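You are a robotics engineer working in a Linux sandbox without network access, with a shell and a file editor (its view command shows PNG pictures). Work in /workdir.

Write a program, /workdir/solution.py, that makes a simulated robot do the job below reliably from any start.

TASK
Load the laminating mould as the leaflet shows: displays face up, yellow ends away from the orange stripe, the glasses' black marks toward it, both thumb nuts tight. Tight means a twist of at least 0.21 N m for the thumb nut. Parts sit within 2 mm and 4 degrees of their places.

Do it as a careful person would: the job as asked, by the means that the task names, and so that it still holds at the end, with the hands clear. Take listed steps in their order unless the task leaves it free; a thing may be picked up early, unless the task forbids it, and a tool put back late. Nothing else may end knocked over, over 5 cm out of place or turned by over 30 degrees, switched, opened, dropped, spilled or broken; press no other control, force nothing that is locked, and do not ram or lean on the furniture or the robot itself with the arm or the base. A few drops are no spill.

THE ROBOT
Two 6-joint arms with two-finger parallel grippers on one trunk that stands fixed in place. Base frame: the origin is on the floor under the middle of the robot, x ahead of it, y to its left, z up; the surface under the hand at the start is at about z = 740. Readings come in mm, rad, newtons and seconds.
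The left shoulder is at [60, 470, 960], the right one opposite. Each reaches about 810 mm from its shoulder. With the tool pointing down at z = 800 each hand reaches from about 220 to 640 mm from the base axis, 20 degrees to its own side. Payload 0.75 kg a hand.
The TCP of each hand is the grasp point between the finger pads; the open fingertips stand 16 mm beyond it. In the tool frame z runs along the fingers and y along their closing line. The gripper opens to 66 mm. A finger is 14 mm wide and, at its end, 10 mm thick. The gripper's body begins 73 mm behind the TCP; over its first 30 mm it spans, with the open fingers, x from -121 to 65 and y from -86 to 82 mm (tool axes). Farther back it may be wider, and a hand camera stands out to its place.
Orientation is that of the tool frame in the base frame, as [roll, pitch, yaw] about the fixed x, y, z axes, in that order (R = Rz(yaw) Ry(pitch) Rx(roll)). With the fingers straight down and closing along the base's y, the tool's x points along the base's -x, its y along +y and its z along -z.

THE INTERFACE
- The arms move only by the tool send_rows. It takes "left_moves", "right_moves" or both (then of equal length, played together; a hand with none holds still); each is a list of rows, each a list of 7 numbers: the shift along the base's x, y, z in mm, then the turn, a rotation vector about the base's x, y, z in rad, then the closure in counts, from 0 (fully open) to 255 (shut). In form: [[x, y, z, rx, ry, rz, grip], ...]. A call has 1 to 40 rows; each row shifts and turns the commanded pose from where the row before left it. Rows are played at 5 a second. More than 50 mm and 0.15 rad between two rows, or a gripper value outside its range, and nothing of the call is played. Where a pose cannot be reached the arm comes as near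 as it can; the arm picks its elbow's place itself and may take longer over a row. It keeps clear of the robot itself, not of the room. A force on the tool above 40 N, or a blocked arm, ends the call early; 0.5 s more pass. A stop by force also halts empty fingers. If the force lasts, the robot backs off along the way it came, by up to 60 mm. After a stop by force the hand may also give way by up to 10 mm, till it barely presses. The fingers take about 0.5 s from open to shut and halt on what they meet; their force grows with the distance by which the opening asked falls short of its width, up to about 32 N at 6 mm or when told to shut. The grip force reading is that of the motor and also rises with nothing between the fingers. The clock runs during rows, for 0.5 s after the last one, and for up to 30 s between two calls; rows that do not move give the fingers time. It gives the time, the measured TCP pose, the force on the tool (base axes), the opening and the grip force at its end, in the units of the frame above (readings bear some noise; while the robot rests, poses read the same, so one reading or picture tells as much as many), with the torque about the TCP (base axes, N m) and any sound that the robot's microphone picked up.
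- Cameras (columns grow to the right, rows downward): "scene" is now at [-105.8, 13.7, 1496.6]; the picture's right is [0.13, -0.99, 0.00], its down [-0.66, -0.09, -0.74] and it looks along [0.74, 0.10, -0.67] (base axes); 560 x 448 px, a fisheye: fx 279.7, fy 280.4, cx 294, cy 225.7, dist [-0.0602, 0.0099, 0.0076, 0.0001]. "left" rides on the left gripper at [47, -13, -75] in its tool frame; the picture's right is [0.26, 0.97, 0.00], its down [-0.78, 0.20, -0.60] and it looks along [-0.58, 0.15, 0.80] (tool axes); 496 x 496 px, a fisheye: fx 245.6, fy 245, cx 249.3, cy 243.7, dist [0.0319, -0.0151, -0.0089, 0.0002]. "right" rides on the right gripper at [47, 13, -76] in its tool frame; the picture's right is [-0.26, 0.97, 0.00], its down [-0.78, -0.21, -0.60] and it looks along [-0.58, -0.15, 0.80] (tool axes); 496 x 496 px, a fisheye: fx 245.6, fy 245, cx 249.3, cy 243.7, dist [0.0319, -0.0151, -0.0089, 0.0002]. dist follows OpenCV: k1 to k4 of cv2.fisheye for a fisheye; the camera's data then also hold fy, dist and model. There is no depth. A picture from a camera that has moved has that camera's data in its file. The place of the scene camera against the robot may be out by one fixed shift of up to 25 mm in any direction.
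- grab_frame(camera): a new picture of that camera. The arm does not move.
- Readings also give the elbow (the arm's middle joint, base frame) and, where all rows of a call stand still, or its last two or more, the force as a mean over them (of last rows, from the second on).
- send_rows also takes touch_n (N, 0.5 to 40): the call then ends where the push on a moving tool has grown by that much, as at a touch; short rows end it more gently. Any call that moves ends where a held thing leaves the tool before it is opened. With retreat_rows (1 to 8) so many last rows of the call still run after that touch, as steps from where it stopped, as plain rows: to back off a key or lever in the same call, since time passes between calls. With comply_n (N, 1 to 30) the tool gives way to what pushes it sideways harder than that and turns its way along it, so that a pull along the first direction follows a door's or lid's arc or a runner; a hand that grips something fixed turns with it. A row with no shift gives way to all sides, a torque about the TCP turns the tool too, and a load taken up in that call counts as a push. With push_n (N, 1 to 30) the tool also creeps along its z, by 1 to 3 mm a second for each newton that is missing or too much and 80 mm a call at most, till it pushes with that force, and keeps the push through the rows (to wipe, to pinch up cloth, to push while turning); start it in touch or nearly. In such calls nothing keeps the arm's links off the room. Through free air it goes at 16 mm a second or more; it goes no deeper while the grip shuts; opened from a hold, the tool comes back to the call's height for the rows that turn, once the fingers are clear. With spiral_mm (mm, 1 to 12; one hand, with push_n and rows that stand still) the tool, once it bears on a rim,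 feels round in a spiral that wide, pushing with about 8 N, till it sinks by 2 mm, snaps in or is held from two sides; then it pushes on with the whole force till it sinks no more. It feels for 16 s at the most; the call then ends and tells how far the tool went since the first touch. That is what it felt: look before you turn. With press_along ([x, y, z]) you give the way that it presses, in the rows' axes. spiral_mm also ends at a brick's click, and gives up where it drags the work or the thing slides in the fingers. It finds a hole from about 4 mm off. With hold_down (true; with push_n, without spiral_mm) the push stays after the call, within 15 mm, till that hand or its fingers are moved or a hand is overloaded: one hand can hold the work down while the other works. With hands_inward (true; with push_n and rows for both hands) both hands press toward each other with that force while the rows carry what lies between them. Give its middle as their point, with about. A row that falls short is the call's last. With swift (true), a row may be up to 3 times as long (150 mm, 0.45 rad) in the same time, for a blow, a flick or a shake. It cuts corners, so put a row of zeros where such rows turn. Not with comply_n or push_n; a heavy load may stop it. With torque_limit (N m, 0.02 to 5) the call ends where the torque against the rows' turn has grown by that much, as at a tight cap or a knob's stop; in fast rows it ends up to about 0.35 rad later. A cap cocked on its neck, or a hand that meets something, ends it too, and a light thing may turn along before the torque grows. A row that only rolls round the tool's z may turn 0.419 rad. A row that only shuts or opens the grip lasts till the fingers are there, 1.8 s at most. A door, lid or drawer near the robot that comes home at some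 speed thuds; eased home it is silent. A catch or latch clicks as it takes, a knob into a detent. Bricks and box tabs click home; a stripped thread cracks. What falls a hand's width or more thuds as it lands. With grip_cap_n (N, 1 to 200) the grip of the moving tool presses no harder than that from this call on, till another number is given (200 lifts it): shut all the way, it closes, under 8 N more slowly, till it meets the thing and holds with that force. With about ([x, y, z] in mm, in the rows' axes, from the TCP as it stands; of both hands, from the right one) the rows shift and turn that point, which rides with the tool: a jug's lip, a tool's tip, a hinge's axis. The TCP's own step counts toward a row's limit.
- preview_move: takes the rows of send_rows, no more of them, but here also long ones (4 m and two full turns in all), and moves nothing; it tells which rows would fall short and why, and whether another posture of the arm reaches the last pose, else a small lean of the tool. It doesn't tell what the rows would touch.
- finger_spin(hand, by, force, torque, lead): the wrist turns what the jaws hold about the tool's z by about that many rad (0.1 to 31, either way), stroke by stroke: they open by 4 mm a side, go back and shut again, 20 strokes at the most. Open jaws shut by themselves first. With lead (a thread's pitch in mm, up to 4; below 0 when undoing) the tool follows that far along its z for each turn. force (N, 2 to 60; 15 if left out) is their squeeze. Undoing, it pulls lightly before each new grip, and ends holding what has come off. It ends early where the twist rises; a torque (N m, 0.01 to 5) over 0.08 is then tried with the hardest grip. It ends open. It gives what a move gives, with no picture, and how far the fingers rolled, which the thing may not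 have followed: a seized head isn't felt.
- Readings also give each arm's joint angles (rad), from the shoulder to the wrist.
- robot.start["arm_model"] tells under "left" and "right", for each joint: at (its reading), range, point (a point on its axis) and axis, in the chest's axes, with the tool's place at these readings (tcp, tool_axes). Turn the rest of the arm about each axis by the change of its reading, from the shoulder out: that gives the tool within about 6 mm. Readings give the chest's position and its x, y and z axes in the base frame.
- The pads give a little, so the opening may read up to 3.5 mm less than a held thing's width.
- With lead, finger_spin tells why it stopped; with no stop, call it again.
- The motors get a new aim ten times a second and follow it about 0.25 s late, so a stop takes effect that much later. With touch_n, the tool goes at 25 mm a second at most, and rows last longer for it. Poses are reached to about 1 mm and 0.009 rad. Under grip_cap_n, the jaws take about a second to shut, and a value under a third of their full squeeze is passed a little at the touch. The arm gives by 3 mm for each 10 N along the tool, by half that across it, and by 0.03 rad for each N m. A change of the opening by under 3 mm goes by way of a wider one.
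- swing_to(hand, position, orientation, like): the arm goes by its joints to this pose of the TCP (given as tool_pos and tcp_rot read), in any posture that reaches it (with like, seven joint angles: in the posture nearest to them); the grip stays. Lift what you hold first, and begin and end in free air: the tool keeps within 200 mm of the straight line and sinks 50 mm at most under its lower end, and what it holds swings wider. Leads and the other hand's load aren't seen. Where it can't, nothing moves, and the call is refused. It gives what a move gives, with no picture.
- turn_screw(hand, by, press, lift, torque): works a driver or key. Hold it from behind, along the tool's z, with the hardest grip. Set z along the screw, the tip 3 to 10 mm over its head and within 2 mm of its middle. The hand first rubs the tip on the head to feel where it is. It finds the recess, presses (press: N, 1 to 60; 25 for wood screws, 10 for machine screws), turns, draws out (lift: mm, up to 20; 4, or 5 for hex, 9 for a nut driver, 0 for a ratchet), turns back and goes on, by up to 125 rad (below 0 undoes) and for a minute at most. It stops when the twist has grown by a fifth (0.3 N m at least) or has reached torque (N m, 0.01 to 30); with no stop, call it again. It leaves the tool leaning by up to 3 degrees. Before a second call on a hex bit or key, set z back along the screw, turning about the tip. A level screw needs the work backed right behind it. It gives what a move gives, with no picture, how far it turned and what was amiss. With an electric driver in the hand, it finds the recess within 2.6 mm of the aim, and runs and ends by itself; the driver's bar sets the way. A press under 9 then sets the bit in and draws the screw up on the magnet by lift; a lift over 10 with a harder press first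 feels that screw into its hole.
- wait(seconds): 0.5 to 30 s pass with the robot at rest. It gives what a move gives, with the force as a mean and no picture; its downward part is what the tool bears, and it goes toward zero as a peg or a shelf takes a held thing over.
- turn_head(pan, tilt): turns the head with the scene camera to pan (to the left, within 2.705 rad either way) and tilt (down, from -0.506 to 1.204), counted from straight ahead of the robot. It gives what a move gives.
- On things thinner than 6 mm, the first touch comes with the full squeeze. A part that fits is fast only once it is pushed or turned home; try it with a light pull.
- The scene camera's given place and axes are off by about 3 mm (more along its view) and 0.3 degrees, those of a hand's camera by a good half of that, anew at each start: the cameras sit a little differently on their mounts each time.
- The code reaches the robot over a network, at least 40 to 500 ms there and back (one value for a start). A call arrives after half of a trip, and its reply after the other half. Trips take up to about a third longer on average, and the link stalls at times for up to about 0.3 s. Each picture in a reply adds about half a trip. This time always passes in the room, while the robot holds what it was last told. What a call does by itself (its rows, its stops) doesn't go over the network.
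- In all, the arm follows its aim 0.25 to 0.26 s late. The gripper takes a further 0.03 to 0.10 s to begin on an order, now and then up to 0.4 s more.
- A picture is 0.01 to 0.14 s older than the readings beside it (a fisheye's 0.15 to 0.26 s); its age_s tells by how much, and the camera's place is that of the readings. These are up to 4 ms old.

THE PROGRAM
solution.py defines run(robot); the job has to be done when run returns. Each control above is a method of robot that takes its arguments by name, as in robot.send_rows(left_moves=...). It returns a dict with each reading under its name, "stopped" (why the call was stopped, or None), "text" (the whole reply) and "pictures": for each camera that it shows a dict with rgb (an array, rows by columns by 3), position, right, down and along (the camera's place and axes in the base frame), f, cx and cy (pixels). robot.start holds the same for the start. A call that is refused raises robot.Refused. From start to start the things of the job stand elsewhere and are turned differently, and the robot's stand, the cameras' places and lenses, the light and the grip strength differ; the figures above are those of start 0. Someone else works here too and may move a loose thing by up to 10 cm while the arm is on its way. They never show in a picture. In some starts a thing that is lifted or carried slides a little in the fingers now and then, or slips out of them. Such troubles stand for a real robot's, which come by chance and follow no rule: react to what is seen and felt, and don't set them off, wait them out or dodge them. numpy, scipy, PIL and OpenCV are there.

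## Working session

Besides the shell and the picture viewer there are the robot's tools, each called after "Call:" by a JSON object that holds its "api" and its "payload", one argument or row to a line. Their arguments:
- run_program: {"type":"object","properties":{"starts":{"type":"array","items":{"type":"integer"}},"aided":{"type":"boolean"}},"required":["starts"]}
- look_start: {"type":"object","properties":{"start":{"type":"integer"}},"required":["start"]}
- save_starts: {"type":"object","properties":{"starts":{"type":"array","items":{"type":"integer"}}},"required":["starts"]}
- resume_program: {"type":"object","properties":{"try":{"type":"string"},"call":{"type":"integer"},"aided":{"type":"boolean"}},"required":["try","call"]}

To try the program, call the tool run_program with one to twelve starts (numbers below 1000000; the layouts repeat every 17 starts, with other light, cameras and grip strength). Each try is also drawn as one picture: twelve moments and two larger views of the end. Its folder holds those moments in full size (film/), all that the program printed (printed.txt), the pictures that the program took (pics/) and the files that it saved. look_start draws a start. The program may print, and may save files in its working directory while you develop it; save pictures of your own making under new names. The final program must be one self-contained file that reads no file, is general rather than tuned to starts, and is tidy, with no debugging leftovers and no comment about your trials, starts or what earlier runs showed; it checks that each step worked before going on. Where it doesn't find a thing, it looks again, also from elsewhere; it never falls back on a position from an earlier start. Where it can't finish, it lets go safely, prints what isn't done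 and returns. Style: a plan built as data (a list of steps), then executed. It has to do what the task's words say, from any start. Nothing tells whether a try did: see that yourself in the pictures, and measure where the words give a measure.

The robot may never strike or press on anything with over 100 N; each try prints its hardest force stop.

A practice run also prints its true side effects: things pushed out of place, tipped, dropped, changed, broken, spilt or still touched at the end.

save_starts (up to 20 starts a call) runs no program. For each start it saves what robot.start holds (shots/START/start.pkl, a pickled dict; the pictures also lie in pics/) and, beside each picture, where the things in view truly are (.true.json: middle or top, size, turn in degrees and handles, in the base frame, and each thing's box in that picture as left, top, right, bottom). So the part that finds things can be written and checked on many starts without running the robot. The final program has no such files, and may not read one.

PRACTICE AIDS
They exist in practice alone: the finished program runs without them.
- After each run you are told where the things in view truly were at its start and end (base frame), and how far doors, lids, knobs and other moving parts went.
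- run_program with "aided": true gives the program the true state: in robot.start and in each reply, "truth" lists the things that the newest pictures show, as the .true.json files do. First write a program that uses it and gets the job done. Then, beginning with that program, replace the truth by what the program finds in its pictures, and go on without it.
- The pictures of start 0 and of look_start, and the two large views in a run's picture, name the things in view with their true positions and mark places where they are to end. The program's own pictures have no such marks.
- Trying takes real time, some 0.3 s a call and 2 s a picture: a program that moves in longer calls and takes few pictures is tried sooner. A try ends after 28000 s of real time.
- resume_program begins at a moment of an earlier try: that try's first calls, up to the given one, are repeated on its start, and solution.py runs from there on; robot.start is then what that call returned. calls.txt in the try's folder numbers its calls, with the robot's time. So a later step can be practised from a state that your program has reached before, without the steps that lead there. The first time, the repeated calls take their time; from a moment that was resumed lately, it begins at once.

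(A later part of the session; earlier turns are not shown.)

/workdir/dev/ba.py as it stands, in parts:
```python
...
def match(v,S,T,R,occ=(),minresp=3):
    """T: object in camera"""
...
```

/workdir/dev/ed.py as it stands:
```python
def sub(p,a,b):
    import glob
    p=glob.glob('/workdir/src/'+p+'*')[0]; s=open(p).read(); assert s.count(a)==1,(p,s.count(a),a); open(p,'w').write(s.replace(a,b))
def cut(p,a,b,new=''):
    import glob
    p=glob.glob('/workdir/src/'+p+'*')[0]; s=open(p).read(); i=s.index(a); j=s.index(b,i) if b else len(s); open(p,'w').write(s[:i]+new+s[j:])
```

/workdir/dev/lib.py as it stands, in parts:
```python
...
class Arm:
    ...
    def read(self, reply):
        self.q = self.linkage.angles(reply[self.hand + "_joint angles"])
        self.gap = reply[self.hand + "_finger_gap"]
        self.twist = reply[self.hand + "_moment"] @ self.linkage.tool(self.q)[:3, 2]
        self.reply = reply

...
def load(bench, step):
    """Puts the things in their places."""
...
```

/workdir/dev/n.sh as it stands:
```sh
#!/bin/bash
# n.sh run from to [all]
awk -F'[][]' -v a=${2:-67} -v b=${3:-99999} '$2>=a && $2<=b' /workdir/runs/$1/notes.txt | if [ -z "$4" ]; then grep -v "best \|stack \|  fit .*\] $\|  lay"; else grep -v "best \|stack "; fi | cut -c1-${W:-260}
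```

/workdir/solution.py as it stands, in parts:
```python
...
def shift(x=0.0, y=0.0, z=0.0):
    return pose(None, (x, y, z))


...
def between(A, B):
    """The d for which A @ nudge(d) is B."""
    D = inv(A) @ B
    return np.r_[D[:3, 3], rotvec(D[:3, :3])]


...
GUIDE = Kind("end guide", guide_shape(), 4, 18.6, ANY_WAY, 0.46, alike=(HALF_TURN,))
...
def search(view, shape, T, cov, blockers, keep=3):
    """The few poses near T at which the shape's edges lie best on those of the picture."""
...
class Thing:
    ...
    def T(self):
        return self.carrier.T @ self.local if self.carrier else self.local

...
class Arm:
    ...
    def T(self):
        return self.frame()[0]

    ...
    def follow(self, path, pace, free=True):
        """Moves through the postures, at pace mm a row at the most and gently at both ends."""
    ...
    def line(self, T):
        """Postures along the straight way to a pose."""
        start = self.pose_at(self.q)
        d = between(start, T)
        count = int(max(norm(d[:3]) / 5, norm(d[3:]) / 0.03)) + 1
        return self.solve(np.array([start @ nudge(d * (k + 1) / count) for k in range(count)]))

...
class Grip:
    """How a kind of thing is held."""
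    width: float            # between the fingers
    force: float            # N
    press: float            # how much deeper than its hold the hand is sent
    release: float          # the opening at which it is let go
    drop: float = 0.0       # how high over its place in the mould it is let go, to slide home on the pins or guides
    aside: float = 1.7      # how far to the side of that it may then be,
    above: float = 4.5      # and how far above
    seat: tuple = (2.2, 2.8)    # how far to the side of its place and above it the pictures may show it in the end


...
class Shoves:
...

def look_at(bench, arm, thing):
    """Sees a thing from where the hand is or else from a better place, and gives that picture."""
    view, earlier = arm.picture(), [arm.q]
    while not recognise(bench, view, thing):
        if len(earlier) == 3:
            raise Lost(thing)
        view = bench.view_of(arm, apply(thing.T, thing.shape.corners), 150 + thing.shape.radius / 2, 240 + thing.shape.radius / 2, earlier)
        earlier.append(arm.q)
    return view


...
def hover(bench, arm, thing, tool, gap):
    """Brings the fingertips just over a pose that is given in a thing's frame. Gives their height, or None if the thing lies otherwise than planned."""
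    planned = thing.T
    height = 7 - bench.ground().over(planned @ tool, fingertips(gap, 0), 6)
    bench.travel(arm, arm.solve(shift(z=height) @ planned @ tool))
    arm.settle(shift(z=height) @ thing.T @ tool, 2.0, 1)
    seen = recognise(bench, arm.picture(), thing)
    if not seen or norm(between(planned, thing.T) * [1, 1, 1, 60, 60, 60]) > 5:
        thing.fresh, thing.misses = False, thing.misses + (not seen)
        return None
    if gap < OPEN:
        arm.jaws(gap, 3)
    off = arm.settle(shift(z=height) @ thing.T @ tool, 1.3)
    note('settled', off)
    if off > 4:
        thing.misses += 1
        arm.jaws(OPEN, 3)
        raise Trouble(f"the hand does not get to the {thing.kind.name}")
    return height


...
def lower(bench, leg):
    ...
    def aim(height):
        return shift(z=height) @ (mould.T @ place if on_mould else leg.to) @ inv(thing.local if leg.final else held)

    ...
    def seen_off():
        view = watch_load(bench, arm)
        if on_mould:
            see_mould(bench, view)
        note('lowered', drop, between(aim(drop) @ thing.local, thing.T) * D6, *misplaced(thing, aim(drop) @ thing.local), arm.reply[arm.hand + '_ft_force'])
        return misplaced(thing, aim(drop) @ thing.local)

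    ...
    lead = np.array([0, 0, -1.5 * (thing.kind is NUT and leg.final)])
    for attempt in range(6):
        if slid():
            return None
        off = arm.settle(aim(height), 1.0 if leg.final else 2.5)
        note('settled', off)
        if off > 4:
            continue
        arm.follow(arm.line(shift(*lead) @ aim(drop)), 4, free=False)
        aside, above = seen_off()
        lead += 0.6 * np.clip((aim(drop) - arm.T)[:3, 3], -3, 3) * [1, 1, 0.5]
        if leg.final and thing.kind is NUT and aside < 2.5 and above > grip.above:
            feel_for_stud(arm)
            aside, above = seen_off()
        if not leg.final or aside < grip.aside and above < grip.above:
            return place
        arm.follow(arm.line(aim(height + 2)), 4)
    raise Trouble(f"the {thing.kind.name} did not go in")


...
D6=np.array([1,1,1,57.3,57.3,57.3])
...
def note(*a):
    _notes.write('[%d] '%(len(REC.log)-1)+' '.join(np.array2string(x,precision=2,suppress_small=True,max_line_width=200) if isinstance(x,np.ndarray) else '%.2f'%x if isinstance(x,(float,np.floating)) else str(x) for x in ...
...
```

```bash
cd /workdir/dev && cat ../src/50_arm.py; python - <<'E'
import pickle,numpy as np
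np.set_printoptions(precision=2,suppress=True,linewidth=200)
L=pickle.load(open('../runs/030_start88/log.pkl','rb'))
for i in range(79,87):
    n,kw,r=L[i]
    print(i,n,{k:(np.array(v) if 'moves' in k else v) for k,v in kw.items()})
    print('   ',r.get('text','')[-300:].replace('\n',' | '), r.get('left_tool_pos'), r.get('left_tcp_rot'), r.get('left_moment'))
E
```

```text
# ---------------------------------------------------------------- driving an arm

class Servo:
    """Learns how far the command has to lead the joints, for their sag and their friction."""

    def __init__(self, linkage, q):
        self.linkage = linkage
        self.sag = -np.array([0, 3.2, 3.0, 12.0, 10.0, 0]) / 1000
        self.band = np.array([5.3, 12.5, 6.2, 2.6, 2.3, 5.3]) / 1000
        self.aim = self.command(q, 0)
        self.cov = np.diag(np.r_[np.zeros(6), 0.3 * self.sag, 0.2 * self.band + 0.0005] ** 2)
        self.doubt(4.0)

    def doubt(self, mm):
        self.cov[:6, :6] += spread(mm, mm / 7)

    def command(self, q, ways):
        """The pose to ask for, so that the joints get to q, each moving its way (-1, 0 or 1)."""
        c = np.clip(q + self.sag * self.linkage.weight(q) + self.band * ways, self.linkage.low, self.linkage.high - 0.004)
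        return self.linkage.tool(c)

    def learn(self, aim, q, ways):
        """Compares the joints with the command that led them there."""
        weight, c = self.linkage.weight(q), self.linkage.solve(aim)
        axes = np.eye(6)
        axes[:3, :3] = aim[:3, :3].T
        joints = np.linalg.solve(self.linkage.jacobian(c), axes)
        H = np.c_[-joints, np.diag(weight), np.diag(ways)]
        miss = c - q - self.sag * weight - self.band * ways
        noise = np.diag(np.where(ways == 0, self.band + 0.001, 0.0013) ** 2) + joints @ spread(0.6, 0.14) @ joints.T
        if miss @ np.linalg.solve(H @ self.cov @ H.T + noise, miss) > 20:
            self.doubt(3.0)
        gain = self.cov @ H.T @ np.linalg.inv(H @ self.cov @ H.T + noise)
        self.cov -= gain @ H @ self.cov
        d = gain @ miss
        self.aim = pose(self.aim[:3, :3] @ rot(d[3:6]), self.aim[:3, 3] + d[:3])
        self.sag, self.band = self.sag + d[6:12], np.maximum(self.band + d[12:], 0.001)


class Arm:
    """One arm with its hand and camera. Poses are true ones, postures are readings."""

    PLAY = np.diag((np.array([0.8, 0.8, 1.0, 1.5, 1.5, 1.5]) / 1000) ** 2)

    def __init__(self, robot, hand, belief):
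        self.robot, self.hand, self.belief = robot, hand, belief
        start = robot.start
        self.linkage = Linkage(start["arm_model"][hand], np.round(np.array(start["chest position"]), -1))
        self.read(start)
        self.servo = Servo(self.linkage, self.q)
        self.grip, self.load, self.hold = 0, None, None
        side = np.sign(self.linkage.shoulder[1])
        self.parked = self.linkage.solve(pose(rot((0, 0, 0.5 * side)) @ DOWN, self.linkage.shoulder + [210, 130 * side, 60]))
        self.lens = View(start["pictures"][hand])
        self.eye = self.mount = inv(self.linkage.tool(self.q)) @ self.lens.T
        # The errors: each joint's offset, its play just now, its give under the arm's weight; the camera's mount.
        self.error = np.zeros((3, 6))
        deviations = np.r_[[0.02, 0.02, 0.02, 0.04, 0.04, 0.04], np.zeros(6), [0, 0.001, 0.001, 0.01, 0.01, 0], [1.8, 1.8, 2.5], [0.005] * 3]
        belief.enrol(self, np.diag(deviations ** 2))
        belief.reset(self.slot[6:12], self.PLAY)
        self.find_fingers(self.lens)
        mask_gripper(self.lens, self.eye, OPEN)

    def correct(self, d):
        self.error += d[:18].reshape(3, 6)
        self.eye = self.eye @ nudge(d[18:])

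    def read(self, reply):
        self.q = self.linkage.angles(reply[self.hand + "_joint angles"])
        self.gap = reply[self.hand + "_finger_gap"]
        self.twist = reply[self.hand + "_moment"] @ self.linkage.tool(self.q)[:3, 2]
        self.reply = reply

    def bias(self, q):
        return self.error[0] + self.error[2] * self.linkage.weight(q)

    def pose_at(self, q):
        return self.linkage.tool(q + self.bias(q))

    def solve(self, T):
        q = self.linkage.solve(T)
        return q - self.bias(q)

    def frame(self, earlier=None):
        """The tool's frame now, or in an earlier posture."""
        q, play = (self.q, 1) if earlier is None or earlier is self.q else (earlier, 0)
        q = q + self.bias(q) + play * self.error[1]
        J, joints = np.zeros((6, len(self.belief.cov))), self.linkage.jacobian(q)
        J[:, self.slot[:18]] = np.c_[joints, play * joints, joints * self.linkage.weight(q)]
        return self.linkage.tool(q), J

    def camera(self, earlier=None):
        return self.belief.step(self.frame(earlier), self.eye, self.slot[18:])

    @property
    def T(self):
        return self.frame()[0]

    def load_points(self):
        """The outside of what the hand holds, in the tool frame."""
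        return apply(self.load.local, np.r_[skin(self.load.shape), self.load.shape.corners]) if self.load else None

    def find_fingers(self, view):
        """Learns how the camera sits on the hand from the fingers in its picture."""
        T, _, cov = self.belief.relative(self.camera, self.frame)
        found = fit(view, finger_lines(self.gap), T, cov + spread(0.3, 0.3))
        if found and found.share > 0.3:
            self.belief.learn(self.camera, self.frame, found.T, found.info, spread(0.3, 0.3))

    def picture(self):
        """A picture of the hand's camera, taken once the arm has come to rest."""
        for _ in range(3):
            view = View(self.robot.grab_frame(camera=self.hand)["pictures"][self.hand], functools.partial(self.camera, self.q))
            if norm(between(self.linkage.tool(self.q) @ self.mount, view.T)[:3]) < 9:
                break
            self.take(self.robot.wait(seconds=0.5))
        mask_gripper(view, self.eye, self.gap)
        return view

    def send(self, aims, grips, **options):
        """Plays commanded poses. Tells whether all of them were played."""
        rows = []
        for aim, grip in zip(aims, grips):
            step = np.r_[aim[:3, 3] - self.servo.aim[:3, 3], rotvec(aim[:3, :3] @ self.servo.aim[:3, :3].T)]
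            parts = int(max(norm(step[:3]) / 49, norm(step[3:]) / 0.148)) + 1
            rows += [[*(step / parts).tolist(), int(grip)]] * parts
            self.servo.aim, self.grip = aim, grip
        for first in range(0, len(rows), 40):
            self.take(self.robot.send_rows(**{self.hand + "_moves": rows[first:first + 40]}, **options))
            if self.reply["stopped"] or "out of reach" in self.reply["text"]:
                self.lose_aim()
                if self.load and "left the tool" in self.reply["text"]:
                    raise Lost(self.load)
                return False
        return True

    def take(self, reply):
        before = self.q
        self.read(reply)
        moved = np.flatnonzero(np.abs(self.q - before) > 0.002)
        self.error[1, moved] = 0
        self.belief.reset(self.slot[6 + moved], self.PLAY[np.ix_(moved, moved)])
        self.servo.doubt(min(1.0, 0.1 + 1.5 * np.abs(self.q - before).max()))

    def lose_aim(self):
        self.servo.aim = self.linkage.tool(self.q)
        self.servo.doubt(6.0)

    def follow(self, path, pace, free=True):
        """Moves through the postures, at pace mm a row at the most and gently at both ends."""
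        path = np.vstack([self.q, path])
        tools = self.linkage.tool(path)
        steps = np.maximum(norm(np.diff(tools[:, :3, 3], axis=0)), 330 * norm(np.diff(tools[:, :3, :3], axis=0)).max(1))
        run = np.r_[0, np.cumsum(steps + 1e-6)]
        marks, stride = [0.0], 0.0
        while marks[-1] < run[-1]:
            stride = min(pace, 2.2 * stride + 6, 0.6 * (run[-1] - marks[-1]) + 1.5)
            marks.append(marks[-1] + stride)
        path = np.array([np.interp(marks, run, joint) for joint in path.T]).T
        recent = path[1:] - path[np.maximum(np.arange(len(path) - 1) - 2, 0)]
        ahead = path[np.minimum(np.arange(1, len(path)) + 2, len(path) - 1)] - path[:-1]
        ways = np.where(np.abs(ahead) > 0.004, np.sign(ahead), np.sign(recent) * (np.abs(recent) > 0.0012))
        aims = list(self.servo.command(path[1:], ways))
        lead = aims[-1]
        aims += [lead, self.servo.command(path[-1], 0)] if free else [lead]
        before = self.q
        played = self.send(aims, [self.grip] * len(aims))
        if played and free:
            self.servo.learn(lead, self.q, ways[-1] * (np.abs(self.q - before) > 0.001))
        return played

    def line(self, T):
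        """Postures along the straight way to a pose."""
        start = self.pose_at(self.q)
        d = between(start, T)
        count = int(max(norm(d[:3]) / 5, norm(d[3:]) / 0.03)) + 1
        return self.solve(np.array([start @ nudge(d * (k + 1) / count) for k in range(count)]))

    def settle(self, T, within=1.0, tries=2):
        """Brings the tool to a pose close by. Gives how far off it stays (mm; height and turn count less)."""
        for attempt in range(tries + 1):
            off = np.hypot(norm((self.T - T)[:3, 3] * [1, 1, 0.25]), 40 * norm(between(self.T, T)[3:]))
            if off < within or attempt == tries:
                return off
            self.follow(self.line(T) - self.error[1], 12)

    def roll(self, angle, step, lead, **options):
        """Turns the hand about its axis, step rad a row, and advances by lead mm for each turn. Tells whether it got there."""
        angles = np.linspace(0, angle, int(angle / step) + 2)[1:]
        aims = [self.servo.aim @ flat(0, 0, lead * a / (2 * np.pi), a) for a in angles]
        return self.send(aims, [self.grip] * len(aims), **options)

    def stay(self, rows, **options):
        """Lets the robot move the tool by feel, after which its aim is no longer known."""
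        self.send([self.servo.aim] * rows, [self.grip] * rows, **options)
        self.lose_aim()

    def jaws(self, gap, rows=2, **options):
        grip = round(255 * (1 - np.clip(gap / OPEN, 0, 1)))
        self.send([self.servo.aim] * rows, [grip] * rows, **options)


class Head:
    """The scene camera, whose place is out by one shift."""

    def __init__(self, robot, belief):
        self.robot, self.belief, self.error = robot, belief, np.zeros(6)
        belief.enrol(self, spread(13, 0.3))

    def correct(self, d):
        self.error += d

    def camera(self, T):
        J = np.zeros((6, len(self.belief.cov)))
        J[:, self.slot] = np.eye(6)
        J[:3, self.slot[:3]] = T[:3, :3].T
        return shift(*self.error[:3]) @ T @ pose(rot(self.error[3:])), J

    def picture(self, pan, tilt):
        self.robot.turn_head(pan=pan, tilt=tilt)
        self.robot.wait(seconds=0.5)
        view = View(self.robot.grab_frame(camera="scene")["pictures"]["scene"])
        view.camera = functools.partial(self.camera, view.T)
        return view
79 send_rows {'left_moves': array([[ -0.86,  -3.36,  -5.15,   0.01,   0.01,  -0.  , 255.  ],
       [  0.  ,   0.  ,   0.  ,   0.  ,   0.  ,   0.  , 255.  ],
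       [  0.08,   2.57,   2.35,  -0.  ,  -0.  ,   0.  , 255.  ]])}
     | right_joint angles: [-0.559, -0.361, 0.0, 2.077, 0.002, 1.421, -0.061] | right_elbow: [16.9, -441.3, 1265.2] | left joints allow a turn about the tool's z of: [2.269, -3.84] | chest position: [-0.4, 0.3, 960.0] | chest axes: [[1.0, 0.0, 0.0], [0.0, 1.0, 0.0], [0.0, 0.0, 1.0]] | head pan, tilt: [0.002, 0.799] [280.8, 196.2, 794.8] [-3.098, 0.129, 1.665] [-0.01, -0.04, 0.02]
80 send_rows {'left_moves': array([[  3.57,  -0.33,   4.63,  -0.01,  -0.01,   0.01, 255.  ],
       [  0.  ,   0.  ,   0.  ,   0.  ,   0.  ,   0.  , 255.  ],
       [ -2.97,   0.57,  -4.27,   0.01,   0.01,  -0.01, 255.  ]])}
     | right_joint angles: [-0.559, -0.361, 0.0, 2.077, 0.002, 1.421, -0.061] | right_elbow: [16.9, -441.3, 1265.2] | left joints allow a turn about the tool's z of: [2.269, -3.84] | chest position: [-0.4, 0.3, 960.0] | chest axes: [[1.0, 0.0, 0.0], [0.0, 1.0, 0.0], [0.0, 0.0, 1.0]] | head pan, tilt: [0.002, 0.799] [282.7, 194.4, 796.9] [-3.106, 0.135, 1.667] [0.01, 0.04, 0.04]
81 send_rows {'left_moves': array([[ -2.14,   4.32,  -9.57,   0.01,   0.01,   0.  , 255.  ],
       [ -0.32,   0.48,  -2.76,   0.  ,   0.  ,   0.  , 255.  ],
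       [  0.  ,   0.  ,   0.  ,   0.  ,   0.  ,   0.  , 255.  ]])}
    joint angles: [-0.559, -0.361, 0.0, 2.077, 0.002, 1.421, -0.061] | right_elbow: [16.9, -441.3, 1265.2] | left joints allow a turn about the tool's z of: [2.269, -3.84] | chest position: [-0.5, 0.3, 960.0] | chest axes: [[1.0, 0.0, 0.0002], [0.0, 1.0, 0.0], [-0.0002, 0.0, 1.0]] | head pan, tilt: [0.002, 0.799] [282.0, 196.1, 792.5] [-3.103, 0.134, 1.666] [0.2, 0.1, -0.01]
82 grab_frame {'camera': 'left'}
    taken None None None
83 send_rows {'left_moves': array([[  0.,   0.,   0.,   0.,   0.,   0., 170.],
       [  0.,   0.,   0.,   0.,   0.,   0., 170.],
       [  0.,   0.,   0.,   0.,   0.,   0., 170.],
       [  0.,   0.,   0.,   0.,   0.,   0., 170.]])}
     | right_joint angles: [-0.559, -0.361, 0.0, 2.077, 0.002, 1.421, -0.061] | right_elbow: [16.9, -441.3, 1265.2] | left joints allow a turn about the tool's z of: [2.269, -3.84] | chest position: [-0.4, 0.3, 960.0] | chest axes: [[1.0, 0.0, 0.0], [0.0, 1.0, 0.0], [0.0, 0.0, 1.0]] | head pan, tilt: [0.002, 0.799] [280.7, 196.9, 792.6] [-3.099, 0.133, 1.665] [-0.04, -0.03, -0.04]
84 send_rows {'left_moves': array([[  4.55,  -7.68,  20.1 ,  -0.03,  -0.02,  -0.  , 170.  ],
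       [  0.  ,   0.33,  10.09,   0.  ,  -0.  ,   0.  , 170.  ],
       [ -0.  ,   0.33,  10.09,   0.  ,  -0.  ,   0.  , 170.  ],
       [ -0.01,   0.33,  10.09,   0.  ,  -0.  ,   0.  , 170.  ],
       [ -0.02,   0.33,   9.9 ,   0.  ,  -0.  ,   0.  , 170.  ],
       [ -0.01,   0.14,   3.96,   0.  ,  -0.  ,   0.  , 170.  ],
       [ -0.  ,   0.  ,   0.12,   0.  ,  -0.  ,   0.  , 170.  ],
       [  0.  ,   0.  ,   0.  ,   0.  ,   0.  ,   0.  , 170.  ],
       [ -3.01,   3.09,  -6.39,   0.01,   0.01,  -0.  , 170.  ]])}
     angles: [-0.559, -0.361, 0.0, 2.077, 0.002, 1.421, -0.061] | right_elbow: [16.9, -441.3, 1265.2] | left joints allow a turn about the tool's z of: [2.269, -3.84] | chest position: [-0.4, 0.3, 960.0] | chest axes: [[1.0, 0.0, 0.0], [0.0, 1.0, 0.0], [0.0, 0.0, 1.0]] | head pan, tilt: [0.002, 0.799] | heard: thud [282.0, 194.8, 843.8] [-3.105, 0.137, 1.667] [-0.01, -0.03, 0.03]
85 send_rows {'left_moves': array([[0., 0., 0., 0., 0., 0., 0.],
       [0., 0., 0., 0., 0., 0., 0.],
       [0., 0., 0., 0., 0., 0., 0.]])}
     | right_joint angles: [-0.559, -0.361, 0.0, 2.077, 0.002, 1.421, -0.061] | right_elbow: [16.9, -441.3, 1265.2] | left joints allow a turn about the tool's z of: [2.269, -3.84] | chest position: [-0.4, 0.3, 960.0] | chest axes: [[1.0, 0.0, 0.0], [0.0, 1.0, 0.0], [0.0, 0.0, 1.0]] | head pan, tilt: [0.002, 0.799] [280.4, 196.4, 842.9] [-3.099, 0.13, 1.667] [-0.08, -0.09, -0.04]
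86 grab_frame {'camera': 'left'}
    taken None None None
```

```bash
cd /workdir/dev && cat > t80.py <<'E'
import glob,re,sys
rows=[]
for f in sorted(glob.glob('../runs/0[23]*_start*/notes.txt')):
    run=f.split('/')[2]
    if int(run[:3])<23: continue
    lines=open(f).read().split('\n'); seq=[]
    for k,l in enumerate(lines):
        if ' MOVE ' in l: seq=[]; kind=l.split('MOVE ')[1][:3]
        if ' lowered ' in l and kind=='gui' and l.split()[2] in('10',):
            m=re.match(r'\[(\d+)\] lowered (\S+) \[(.*?)\] (\S+) (\S+) \[(.*?)\]',l)
            seq.append(m.groups())
            nxt=[x for x in lines[k+1:k+25] if ' lowered ' in x or 'TROUBLE' in x or ' MOVE ' in x or ' seat ' in x]
            res='?'
            if nxt and ' lowered ' in nxt[0]: res='retry'
            else:
                j=next((i for i,x in enumerate(nxt) if ' MOVE ' in x),len(nxt))
                res='BAD' if any('TROUBLE' in x for x in nxt[:j]) else 'ok' if any(' seat ' in x for x in nxt[:j]) else 'again'
            g=m.groups(); F=[float(x) for x in g[5].split(',')]
            rows.append((run,g[0],g[2],float(g[3]),float(g[4]),F[2],res))
import collections
print(len(rows),collections.Counter(r[-1] for r in rows))
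for r in rows:
    if r[-1]!='ok' or r[5]>5: print(*r)
import numpy as np
A=np.array([r[3:6] for r in rows if r[-1]=='ok']); print(np.percentile(A,[5,25,50,75,95],axis=0))
E
python t80.py
```

```text
224 Counter({'ok': 197, 'retry': 26, 'BAD': 1})
023_start40 118 -1.26 -0.4   2.43  0.01  0.11  0.13 1.39 2.51 7.5 ok
023_start43 144 -0.7   0.57  1.03  0.32 -0.13  0.1  0.98 1.23 8.1 ok
023_start44 83 -1.43  1.57  1.44  0.43  0.23 -0.07 2.16 1.74 4.7 retry
023_start59 80  1.92 -0.99  2.17 -0.21 -0.26  0.3  2.29 2.36 6.1 retry
023_start59 105 -0.86  1.24  1.75  0.23  0.   -0.18 1.62 1.83 8.4 ok
025_start52 104 0.29 0.84 0.98 0.08 0.06 0.17 1.0 1.05 5.4 ok
025_start52 125  0.04 -2.01  2.   -0.09 -0.41 -0.17 2.12 2.27 4.8 retry
025_start55 82 -0.68  0.73  1.5   0.57  0.23 -0.09 1.05 1.85 5.2 ok
025_start58 141 -0.23 -1.18  2.71 -0.45  3.27  0.12 1.27 4.86 1.9 retry
027_start60 138 -0.67  0.97  1.92  0.3   0.57  0.01 1.18 2.39 6.6 ok
027_start60 157 -0.74  1.83  1.3   0.47  0.19 -0.06 2.02 1.59 3.4 retry
027_start64 102  0.83 -1.57  3.08 -0.5  -2.26 -0.16 1.88 4.58 2.6 retry
027_start70 100  2.29 -0.08  1.7   0.01 -0.15  0.01 2.29 1.8 4.4 retry
027_start71 176  1.62 -1.98  2.63 -0.58 -0.59 -0.34 2.81 3.07 1.4 retry
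028_start72 123  0.53  2.38  1.98  0.16 -0.12 -0.06 2.47 2.11 5.6 retry
028_start73 123  1.75 -0.92  4.12 -0.27 -0.75 -0.1  2.04 4.63 0.5 retry
028_start74 124 -1.72  0.94  2.07  0.07  0.61 -0.11 2.01 2.49 3.4 retry
028_start75 124  0.22  2.18  2.13  0.24  0.11 -0.01 2.2 2.28 5.5 retry
028_start76 81  1.35 -2.86  2.6  -0.67 -0.37  0.1  3.23 2.92 3.9 retry
028_start77 98  0.92 -1.72  1.53 -0.13 -0.34 -0.06 2.0 1.76 1.7 retry
028_start79 83 -2.01  0.47  2.28 -0.06  0.61  0.15 2.14 2.68 1.9 retry
028_start79 127 -1.49  1.24  3.98 -0.09  0.79 -0.09 1.99 4.5 0.3 retry
028_start80 98  2.17  0.35  2.02 -0.09 -0.45  0.2  2.25 2.32 5.0 retry
028_start82 120 -1.75  1.31  1.16  0.26  0.55  0.16 2.29 1.61 2.1 retry
030_start83 119 -1.53  3.07  1.27  0.4  -0.28 -0.15 3.53 1.6 4.9 retry
030_start83 143  1.78 -1.13  4.69 -0.21 -0.58 -0.34 2.33 5.08 0.7 retry
030_start85 82 -2.21  0.69  2.62  0.33  0.54 -0.08 2.34 3.09 6.0 retry
030_start88 82  0.17 -1.03  1.94  0.22 -0.06 -0.29 1.25 2.06 11.7 BAD
030_start88 200 -0.06 -1.1   1.83 -0.61 -0.61  0.26 1.28 2.29 6.0 ok
030_start89 83 -1.12  0.86  1.89  0.46  0.3   0.08 1.47 2.24 6.8 ok
030_start91 80 -2.53 -0.2   2.86  0.33  0.21  0.05 2.56 3.11 6.3 retry
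030_start91 83 -1.51  1.14  2.62  0.23  0.26 -0.02 1.9 2.87 6.6 retry
030_start91 126 -0.46  1.86  2.76  0.24  0.29 -0.15 2.02 3.03 5.1 retry
030_start91 153  1.81 -1.21  2.54 -0.19 -1.91 -0.57 2.54 3.79 3.8 retry
030_start91 158 0.78 0.16 1.4  0.05 0.89 0.02 0.8 1.98 5.1 ok
030_start92 124 -0.14  3.04  3.25  0.56 -0.53 -0.16 3.15 3.8 2.2 retry
[[ 0.336 -2.206  0.38 ]
 [ 0.61  -0.28   1.1  ]
 [ 0.89   0.79   1.6  ]
 [ 1.18   1.59   2.3  ]
 [ 1.726  2.414  5.   ]]
```

```bash
cd /workdir/dev && W=150 ./n.sh 030_start89 262 310 | grep -v "settled\|  fit"; echo; W=150 ./n.sh 030_start89 400 420 | grep -v "settled\|  fit"; echo;  W=150 ./n.sh 030_start90 213 320 | grep -v "settled\|  fit"
```

```text
[268] TROUBLE the display is not where it should be
[273] on top [0.46] [560.43 186.16 735.9 ]
[279] on top [0.84] [589.06  70.79 748.76]
[279] MOVE dis(589,70,10.0)L SHOVE2.8[-64,88] l-0.45 p-6,0
[281] MOVE dis(589,71,10.3)L* SHOVE2.9[-70,97] l-0.45 p7,0
[287] pressed [-3.65  0.42 -3.   -0.18 -0.56  0.05] [-8.1, 5.9, 6.1]
[288] drawn [-1.5   0.73  0.84 -0.25  0.01 -0.07] [4.3, -4.2, -2.5]
[296] TROUBLE the display is not where it should be
[300] on top [0.8] [581.34  80.8  748.84]
[300] MOVE dis(581,80,8.3)L SHOVE2.3[-64,47] l-0.45 p-6,0
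[302] MOVE dis(581,80,10.3)L* SHOVE2.3[-64,47] l-0.45 p-6,0
[307] pressed [-2.19 -0.02 -4.65  0.19 -0.51 -0.02] [-3.3, 4.5, 6.8]
[308] drawn [-1.97 -4.14 -2.58  0.17 -0.75  0.17] [4.1, -4.0, -2.2]

[400] shoved [ 0.05 -3.77 -1.23  0.18 -9.83  0.6 ]
[400] MOVE gla(532,-67,8.6)R SHOVE8.2[-2,29] l-0.30 p5,19
[402] MOVE gla(533,-67,8.9)R* 6.6/8.8 l0.15 s12 r0.12 p0,-6,-2 >(368,38,31)
[405] down 2.50 [-0.42 -0.33 -1.31  0.03  0.1  -0.06] [-4.2, -3.5, 7.3]
[406] closed 41.50 9.20 [ 3.06 -3.9  -3.43  0.92  0.54  0.01]
[408] TROUBLE the fingers missed the glass
[408] MOVE gla(533,-67,8.7)R SHOVE8.2[-1,19] l-0.30 p5,19
[410] MOVE gla(530,-81,6.3)R* SHOVE7.6[-2,39] l-0.45 p-7,-26
[414] pressed [-3.72 -1.92 -3.53  0.42 -0.69  0.15] [-5.3, -3.5, 4.5]
[415] drawn [  3.39 -13.23  -4.64   0.62  -0.18   1.1 ] [-7.2, -9.1, 4.0]
[419] shoved [-5.55 -5.72 -0.06 -0.62 10.98  6.09]
[419] MOVE gla(533,-54,12.1)R 1.9/2.6 l-0.30 p0,-6,2 =(371,-9,30)

[215] down 5.00 [-1.51  1.18  3.67 -0.4  -0.58 -0.05] [-7.5, -3.9, 1.3]
[216] closed 58.90 8.80 [-1.75  0.48  4.28 -0.05 -0.39 -0.11]
[218] in hand 58.90 [-2.14  0.69  4.78  0.11 -0.22 -6.38] 5.48
[218] MOVE dis(599,-220,22.8)RH 0.0/0.2 p0,19,0 =(361,-153,28)
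[219] !! send_rows stopped in row 10 (right hand): the held thing left the tool; the commanded pose is now the measured one []
[219] TROUBLE the display is not where it should be
[225] on top [0.81] [ 585.98 -207.6   750.73]
[225] MOVE dis(586,-207,11.3)R SHOVE1.9[-32,-23] l-0.30 p3,-5
[227] MOVE dis(586,-207,12.3)R* 0.4/0.5 p0,10,0 =(361,-153,28)
[232] down 3.18 [ 0.26  0.66  0.79 -0.1   0.28  0.04] [-7.6, -4.9, 2.0]
[233] closed 57.50 8.10 [ 1.1  -0.22  0.85 -0.03  0.17 -0.22]
[235] in hand 57.50 [-0.1   1.11  0.23 -0.49  0.32 -0.28] 5.29
[235] MOVE dis(586,-208,29.3)RH 0.0/0.2 p0,8,0 =(361,-153,28)
[236] !! send_rows stopped in row 15 (right hand): the held thing left the tool; the commanded pose is now the measured one []
[236] TROUBLE the display is not where it should be
[242] on top [0.8] [ 527.43 -182.07  750.64]
[242] MOVE dis(527,-182,11.2)R 0.6/0.8 p0,-20,0 =(361,-153,28)
[244] MOVE dis(527,-182,11.8)R* 0.6/0.8 p0,-20,0 =(361,-153,28)
[248] down 5.00 [-0.36 -0.39  4.62  0.26  0.02 -0.05] [1.5, 0.4, 2.6]
[249] closed 57.40 8.70 [-0.44  0.87  6.24 -0.08 -0.   -0.05]
[251] in hand 57.40 [-0.03 -0.38  6.05  0.29 -0.23 -0.08] 5.46
[251] MOVE dis(526,-181,26.8)RH 0.0/0.1 p0,-19,0 =(361,-153,28)
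[257] lowered 6.38 [-0.03 -0.06 -0.3  -0.03 -0.28  0.05] 0.11 -0.13 [-0.1, -0.4, 2.2]
[260] seat display [-0.3   0.12 -0.18 -0.82 -0.54 -0.03] [0.36 0.94]
[260] MOVE gla(620,-160,13.9)R SHOVE3.0[-24,-76] l-0.45 p6,25
[262] MOVE gla(620,-159,13.9)R* SHOVE3.0[-114,-37] l-0.30 p6,23
[268] pressed [-3.97  0.47 -3.88 -0.05 -0.49 -0.08] [-0.8, -0.5, 4.8]
[269] drawn [-6.03  0.3  -4.22  0.   -1.26 -0.04] [5.3, 2.6, 1.3]
[277] TROUBLE the glass is not where it should be
[281] on top [0.9] [ 519.72 -175.92  751.09]
[281] MOVE gla(519,-175,10.7)R 0.6/2.7 p0,10,0 >(565,-221,10)
[283] MOVE gla(519,-176,11.5)R* 0.1/2.1 l0.15 p0,6,1 >(542,-227,10)
[286] down 5.00 [-0.91 -1.29  1.84 -0.06 -0.15 -0.25] [-4.2, -1.6, 6.4]
[287] closed 57.40 9.30 [-1.81 -2.8   2.18  0.01 -0.27 -0.16]
[288] !! send_rows stopped in row 4 (right hand): the held thing left the tool; the commanded pose is now the measured one []
[288] TROUBLE the glass is not where it should be
[294] on top [0.89] [ 517.23 -179.09  750.91]
[294] MOVE gla(517,-179,10.0)R 0.7/2.7 l0.15 p0,6,1 >(542,-226,10)
[296] MOVE gla(517,-179,11.8)R* 0.3/2.5 p0,10,0 >(591,-227,10)
[299] down 3.17 [-0.   -0.33  0.19  0.06  0.03  0.12] [-8.6, -5.5, 7.6]
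[300] closed 0.10 0.10 [-3.5   0.04  2.44 -0.49 -0.31 -0.07]
[302] TROUBLE the fingers missed the glass
[302] MOVE gla(517,-179,11.2)R 0.8/2.8 l0.15 p0,6,1 >(535,-216,10)
[306] MOVE gla(514,-139,13.0)R* 0.7/2.8 l-0.30 p0,6,2 >(565,-218,10)
[313] down 6.00 [ 1.57 -2.31  1.51  0.55  0.65 -0.08] [1.8, 0.5, 1.4]
[314] closed 57.30 8.30 [ 1.8  -0.75  1.38  0.44  0.47  0.06]
[316] in hand 57.30 [-0.18  1.86  0.86 -6.6   1.83 -0.93] 5.94
[316] MOVE gla(514,-139,36.0)RH 0.0/2.5 l-0.41 r-0.03 p0,4,4 >(538,-228,10)
```

```bash
cd /workdir/dev && cat build.py rec.py; cat ../src/10_math.py ../src/20_solids.py; python -c "import pyflakes; print('pyflakes')"; grep -n "note(" ../src/* | wc -l
```

```text
import glob,sys
parts=[open(f).read() for f in sorted(glob.glob('/workdir/src/[0-8]*.py'))]
open('/workdir/dev/lib.py','w').write(''.join(parts))
if len(sys.argv)>1:
    open('/workdir/solution.py','w').write(''.join(parts)+''.join(open(f).read() for f in sys.argv[1:]))

import pickle as _pickle, time as _time, traceback as _tb
D6=np.array([1,1,1,57.3,57.3,57.3])
def describe(m):
    t=m.thing; s=t.kind.name.split()[-1][:3]+'(%d,%d,%.1f)'%tuple(t.T[:3,3]-[0,0,740])+m.arm.hand[0].upper()+('*' if t.fresh else '')+('H' if t.carrier is m.arm else '')
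    if isinstance(m,Shove): d=(t.T@m.to); return s+' SHOVE%.1f[%d,%d] l%.2f p%d,%d'%(m.risk,*(d[:2,3]-t.T[:2,3]),np.arcsin((t.T@m.tools[0])[2,0]),*apply(m.tools[0],[0,0,TIP])[:2])
    H=m.hold.after; lean=np.arcsin(H[2,0]); sk=np.degrees(norm(between(m.hold.before,H)[3:])); p=apply(H,[0,0,TIP])
    return s+' %.1f/%.1f'%(m.hold.risk,m.risk)+(' l%.2f'%lean if abs(lean)>.01 else '')+(' s%d'%sk if sk>1 else '')+(' r%.2f'%H[2,1] if abs(H[2,1])>.01 else '')+' p%d,%d,%d'%tuple(p)+(' >' if not m.final else ' =')+'(%d,%d,%d)'%tuple(m.to[:3,3]-[0,0,740])
class _Rec:
    def __init__(s,robot): s.robot=robot; s.start=robot.start; s.Refused=robot.Refused; s.old=[]; s.resume(); s.log=[('start',{},s.start)]
    done=0; recent=[]
    def flush(s):
        with open('log.stream','ab') as f:
            for e in s.log[s.done:]: _pickle.dump(e,f)
        s.done=len(s.log); s.log[:-1]=[None]*(len(s.log)-1)
    def resume(s):
        if s.start['time']>1:
            run,call=open('/workdir/dev/resume.txt').read().split()
            s.old=_pickle.load(open(f'/workdir/runs/{run}/log.pkl','rb'))[:int(call)+1]; s.start=s.old[0][2]
    def __getattr__(s,name):
        def call(**kw):
            if len(s.log)<len(s.old):
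                e=s.old[len(s.log)]; assert e[0]==name and set(e[1])==set(kw),('diverged',len(s.log),name,e[0]); s.log.append(e); return e[2]
            s.flush(); r=getattr(s.robot,name)(**kw); s.log.append((name,kw,r)); s.recent=(s.recent+[r.get('truth') or []]*(name=='grab_frame'))[-4:]
            if r.get('stopped') or 'out of reach' in r.get('text','') or 'sound' in r.get('text',''): note('!!',name,r.get('stopped'),[l for l in r['text'].split('\n') if 'reach' in l or 'sound' in l])
            return r
        return call
_run=run
_notes=open('notes.txt','w')
REC=None
def note(*a):
    _notes.write('[%d] '%(len(REC.log)-1)+' '.join(np.array2string(x,precision=2,suppress_small=True,max_line_width=200) if isinstance(x,np.ndarray) else '%.2f'%x if isinstance(x,(float,np.floating)) else str(x) for x in a)+'\n'); _notes.flush()
_sight=Bench.sight
def _sight2(s,view,thing,least=0.5):
    out=_sight(s,view,thing,least); e=REC.log[-1]
    if e[0]=='grab_frame' and view.rgb is np.asarray(e[2]['pictures'][e[1]['camera']]['rgb']):
        e[2].update(cam=view.camera()[0],things=[(t.kind.name,t.T) for t in s.things if t.kind is not BOARD])
    return out
Bench.sight=_sight2
def run(robot):
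    global REC
    REC=_Rec(robot)
    try: _run(REC)
    except Exception: print(_tb.format_exc()[-900:])
    finally: REC.flush(); import resource; note('END cpu',_time.process_time(),'rss',resource.getrusage(0).ru_maxrss//1024)
import contextlib
import copy
import functools
import itertools
from dataclasses import dataclass, field

import cv2
import numpy as np
from scipy.optimize import linear_sum_assignment
from scipy.spatial.transform import Rotation

TABLE, OPEN = 740.0, 66.0
LOW, HIGH = np.array([240.0, -520.0]), np.array([760.0, 560.0])     # corners of the table's working part
BACK = np.array([600.0, -900.0]), np.array([900.0, 600.0])          # those of the part where the leaflets stand
HANDS = ("left", "right")
DOWN = np.diag([-1.0, 1.0, -1.0])


# ---------------------------------------------------------------- rigid motions

def rot(v):
    return cv2.Rodrigues(np.array(v, float))[0]


def rotvec(R):
    return Rotation.from_matrix(R).as_rotvec()


def pose(R=None, p=(0, 0, 0)):
    T = np.eye(4)
    if R is not None:
        T[:3, :3] = R
    T[:3, 3] = p
    return T


def turns(axis, angles):
    """Rotation matrices about one base axis, for an array of angles."""
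    i, j = (axis + 1) % 3, (axis + 2) % 3
    R = np.zeros(np.shape(angles) + (3, 3))
    R[..., axis, axis] = 1
    R[..., i, i] = R[..., j, j] = np.cos(angles)
    R[..., j, i] = np.sin(angles)
    R[..., i, j] = -R[..., j, i]
    return R


def poses(R, p):
    T = np.zeros(np.shape(R)[:-2] + (4, 4))
    T[..., :3, :3], T[..., :3, 3], T[..., 3, 3] = R, p, 1
    return T


def shift(x=0.0, y=0.0, z=0.0):
    return pose(None, (x, y, z))


def flat(x, y, z, yaw=0.0):
    return pose(rot((0, 0, yaw)), (x, y, z))


def inv(T):
    return pose(T[:3, :3].T, -T[:3, :3].T @ T[:3, 3])


def apply(T, points):
    return np.asarray(points, float) @ T[:3, :3].T + T[:3, 3]


def nudge(d):
    """The pose made of the shift d[:3] and the turn d[3:]."""
    return pose(rot(d[3:]), d[:3])


def between(A, B):
    """The d for which A @ nudge(d) is B."""
    D = inv(A) @ B
    return np.r_[D[:3, 3], rotvec(D[:3, :3])]


def adjoint(T):
    """Carries a small nudge of the frame T over to the frame in which T is given."""
    R = T[:3, :3]
    return np.block([[R, np.cross(T[:3, 3], R.T).T], [np.zeros((3, 3)), R]])


def yaw_of(T):
    return np.arctan2(T[1, 0], T[0, 0])


def tilt_of(T):
    return np.arccos(np.clip(T[2, 2], -1, 1))


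def wrap(angle):
    return (angle + np.pi) % (2 * np.pi) - np.pi


def unit(v):
    return v / np.maximum(np.linalg.norm(v, axis=-1, keepdims=True), 1e-9)


def norm(v):
    return np.linalg.norm(v, axis=-1)


def spread(mm, degrees):
    """Covariance of a pose from its standard deviations."""
    return np.diag(np.r_[np.ones(3) * mm, np.radians(np.ones(3) * degrees)] ** 2)


# ---------------------------------------------------------------- solid models

# What rises from outside to inside at an edge: any colour, or one mix of red, green and blue.
ANY, RED, BLUE, YELLOW, LIGHT, DARK = range(6)
MIXES = np.array([[0, 0, 0], [1, -1, 0], [-1.5, 0, 1.5], [0.75, 0.75, -1.5], [0.2, 0.3, 0.5], [-0.33, -0.33, -0.33]], np.float32)


def rect(x0, x1, y0, y1):
    return np.array([[x0, y0], [x1, y0], [x1, y1], [x0, y1]], float)


def disc(x, y, radius, sides=16):
    a = np.arange(sides) * 2 * np.pi / sides
    return np.c_[x + radius * np.cos(a), y + radius * np.sin(a)]


def rounded(hx, hy, radius, steps=4, x=0.0, y=0.0):
    """Outline of a rectangle with round corners, anticlockwise."""
    points = []
    for k, (sx, sy) in enumerate(((1, 1), (-1, 1), (-1, -1), (1, -1))):
        for a in (k + np.arange(steps + 1) / steps) * np.pi / 2:
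            points.append([x + sx * (hx - radius) + radius * np.cos(a),
                           y + sy * (hy - radius) + radius * np.sin(a)])
    return np.array(points)


def at_height(outline, z):
    return np.c_[outline, np.full(len(outline), float(z))]


def moved(edges, T):
    return [(apply(T, a), apply(T, b), T[:3, :3] @ n1, T[:3, :3] @ n2, *rest) for a, b, n1, n2, *rest in edges]


class Solid:
    """A convex body between two outlines. Its edges are (from, to, normal, normal, outline only, cue)."""

    def __init__(self, low, z0, z1, high=None, edges="top side foot", cue=ANY):
        a, b = at_height(low, z0), at_height(low if high is None else high, z1)
        a2, b2 = np.roll(a, -1, 0), np.roll(b, -1, 0)
        sides = unit(np.cross(b2 - a, b - a2))
        sides *= np.sign(((a - np.r_[a, b].mean(0)) * sides).sum(1))[:, None]
        up = np.array([0, 0, 1.0])
        self.points = np.r_[a, b]
        normals = np.r_[sides, [up, -up]]
        self.planes = np.c_[normals, (self.points @ normals.T).max(0)]
        self.edges = []
        for i, n in enumerate(sides):
            if "top" in edges or "rim" in edges:
                self.edges.append((b[i], b2[i], up, n, "rim" in edges, cue))
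            if "foot" in edges:
                self.edges.append((a[i], a2[i], -up, n, False, cue))
            if "side" in edges:
                self.edges.append((a[i], b[i], sides[i - 1], n, sides[i - 1] @ n > 0.6, cue))

    def moved(self, T):
        solid, normals = copy.copy(self), self.planes[:, :3] @ T[:3, :3].T
        solid.points, solid.edges = apply(T, self.points), moved(self.edges, T)
        solid.planes = np.c_[normals, (solid.points @ normals.T).max(0)]
        return solid


def drawn(outline, z, cue=ANY, sides=None):
    """Edges of a mark on a level face."""
    p, up = at_height(outline, z), np.array([0, 0, 1.0])
    return [(p[i], p[(i + 1) % len(p)], up, up, False, cue) for i in sides or range(len(p))]


class Shape:
    """Solids and marks, with sample points along their edges."""

    def __init__(self, solids, marks=(), step=2.0):
        self.solids, self.marks, self.step = solids, marks, step
        self.planes = np.vstack([s.planes for s in solids])
        self.starts = np.cumsum([0] + [len(s.planes) for s in solids[:-1]])
        self.corners = np.vstack([s.points for s in solids])
        self.centre = (self.corners.min(0) + self.corners.max(0)) / 2
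        self.radius = norm(self.corners - self.centre).max()
        edges = [e for s in solids for e in s.edges] + list(marks)
        a, b, n1, n2, outline = (np.array([e[k] for e in edges]) for k in range(5))
        counts = np.ceil(norm(b - a) / step).astype(int)
        i = np.repeat(np.arange(len(edges)), counts)
        t = np.concatenate([(np.arange(n) + 0.5) / n for n in counts])
        self.points = a[i] + t[:, None] * (b - a)[i]
        self.along = unit(b - a)[i]
        self.length = (norm(b - a) / counts)[i]
        self.n1, self.n2, self.outline = n1[i], n2[i], outline[i]
        self.cue = np.array([e[5] for e in edges])[i]
        self.marked = (self.n1 * self.n2).sum(1) > 0.9999
        self.outward = unit(np.where(self.marked[:, None], np.cross(self.along, self.n1), self.n1 + self.n2))
        into1, into2 = np.cross(self.along, self.n1), np.cross(self.along, self.n2)
        into1 *= -np.sign((into1 * self.n2).sum(1))[:, None]
        into2 *= -np.sign((into2 * self.n1).sum(1))[:, None]
        covered = [self.depth(self.points + 0.2 * (n + into)) > 0 for n, into in ((self.n1, into1), (self.n2, into2))]
        beyond = [self.depth(self.points - 0.2 * (n + into)) > 0 for n, into in ((self.n1, into1), (self.n2, into2))]
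        standing = self.depth(self.points + 0.2 * self.outward) > 0
        seam = (covered[0] & beyond[1] | covered[1] & beyond[0]) & ~standing
        self.real = self.marked | ~(seam | covered[0] & covered[1])
        self.hollow = standing & ~self.marked

    def moved(self, T):
        return Shape([solid.moved(T) for solid in self.solids], moved(self.marks, T), self.step)

    def depth(self, points):
        """How far each point lies inside the body (negative outside)."""
        out = points @ self.planes[:, :3].T - self.planes[:, 3]
        return -np.maximum.reduceat(out, self.starts, axis=1).min(1)

    def hides(self, eye, points, margin=-0.1):
        """Whether the body, grown by the margin, lies between the eye and each point."""
        room = self.planes[:, 3] + margin - self.planes[:, :3] @ eye
        slope = (points - eye) @ self.planes[:, :3].T
        t = room / np.where(np.abs(slope) < 1e-9, 1e-9, slope)
        enter = np.maximum.reduceat(np.where(slope < 0, t, 0), self.starts, axis=1)
        leave = np.minimum.reduceat(np.where(slope >= 0, t, 1), self.starts, axis=1)
        return (enter < np.minimum(leave, 1)).any(1)

    def visible(self, eye):
        """Indices of the edge samples that face the eye and that the body itself does not hide."""
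        sight = unit(eye - self.points)
        f1, f2 = (sight * self.n1).sum(1), (sight * self.n2).sum(1)
        facing = np.where(self.hollow, (f1 > 0) | (f2 > 0), np.where(self.outline, f1 * f2 < 0, (f1 > 0) | (f2 > 0)))
        i = np.flatnonzero(self.real & facing)
        return i[~self.hides(eye, self.points[i])]

25Traceback (most recent call last):
  File "<string>", line 1, in <module>
    import pyflakes; print('pyflakes')
    ^^^^^^^^^^^^^^^
ModuleNotFoundError: No module named 'pyflakes'
```

```bash
cd /workdir/dev && cat > p.py <<'E'
from ed import *
sub('70','''    above: float = 4.5      # and how far above
''','''    above: float = 4.5      # and how far above
''')
sub('80','''        arm.follow(arm.line(shift(*lead) @ aim(drop)), 4, free=False)
        aside, above = seen_off()
''','''        borne = arm.force[2]
        arm.follow(arm.line(shift(*lead) @ aim(drop)), 4, free=False)
        aside, above = seen_off()
        on_pins = thing.kind is GUIDE and arm.force[2] - borne > 5 + 1.5 * attempt
''')
sub('80','''        if not leg.final or aside < grip.aside and above < grip.above:
''','''        if not leg.final or aside < grip.aside and above < grip.above and not on_pins:
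''')
sub('50','''        self.twist = reply''','''        self.force = np.array(reply[self.hand + "_ft_force"])
        self.twist = reply''')
sub('80','''    planned = thing.T
    view = look_at(bench, arm, thing)
    note('shoved', between(planned, thing.T) * D6)
''','''    look_at(bench, arm, thing)
    note('shoved', thing.T[:3, 3])
''')
E
python p.py
cat > final.py <<'E'
"""final.py [write]: the program without notes; reports unused names"""
import ast,glob,sys,re,collections
src=''.join(open(f).read() for f in sorted(glob.glob('/workdir/src/[0-8]*.py')))
lines=src.split('\n'); drop=set()
for n in ast.walk(ast.parse(src)):
    if isinstance(n,ast.Expr) and isinstance(n.value,ast.Call) and getattr(n.value.func,'id','')=='note':
        assert lines[n.lineno-1].strip().startswith('note('),lines[n.lineno-1]
        drop|=set(range(n.lineno-1,n.end_lineno))
src='\n'.join(l for i,l in enumerate(lines) if i not in drop)
tree=ast.parse(src)
assert not re.search(r'\bnote\(|\bD6\b|\bdescribe\b',src)
loads=collections.Counter([n.id for n in ast.walk(tree) if isinstance(n,ast.Name) and isinstance(n.ctx,ast.Load)])
attrs=collections.Counter([n.attr for n in ast.walk(tree) if isinstance(n,ast.Attribute) and isinstance(n.ctx,ast.Load)])
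for n in tree.body:
    names=[n.name] if isinstance(n,(ast.FunctionDef,ast.ClassDef)) else [a.asname or a.name for a in n.names] if isinstance(n,(ast.Import,ast.ImportFrom)) else [x.id for t in n.targets for x in ast.walk(t) if isinstance(x,ast.Name)] if isinstance(n,ast.Assign) else []
    for x in names:
        if not loads[x] and x!='run': print('unused global',x)
    if isinstance(n,ast.ClassDef):
        for m in n.body:
            x=m.name if isinstance(m,ast.FunctionDef) else m.target.id if isinstance(m,ast.AnnAssign) else None
            if x and not x.startswith('__') and not attrs[x]: print('unused member',n.name,x)
for x in {n.attr for n in ast.walk(tree) if isinstance(n,ast.Attribute) and isinstance(n.ctx,ast.Store)}:
    if not attrs[x]: print('attribute never read',x)
for f in ast.walk(tree):
    if isinstance(f,ast.FunctionDef):
        L={n.id for n in ast.walk(f) if isinstance(n,ast.Name) and isinstance(n.ctx,ast.Load)}
        S={n.id for n in ast.walk(f) if isinstance(n,ast.Name) and isinstance(n.ctx,ast.Store)}|{a.arg for a in f.args.args}
        if S-L-{'_','self'}: print('unused local',f.name,S-L-{'_','self'})
print(len(src.split('\n')),'lines; longest',max(map(len,src.split('\n'))),'; over 150:',sum(len(l)>150 for l in src.split('\n')))
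open('/workdir/dev/final_out.py','w').write(src)
if len(sys.argv)>1: open('/workdir/solution.py','w').write(src)
E
python final.py
```

```text
Traceback (most recent call last):
  File "/workdir/dev/final.py", line 10, in <module>
    tree=ast.parse(src)
IndentationError: expected an indented block after 'if' statement on line 1356
```

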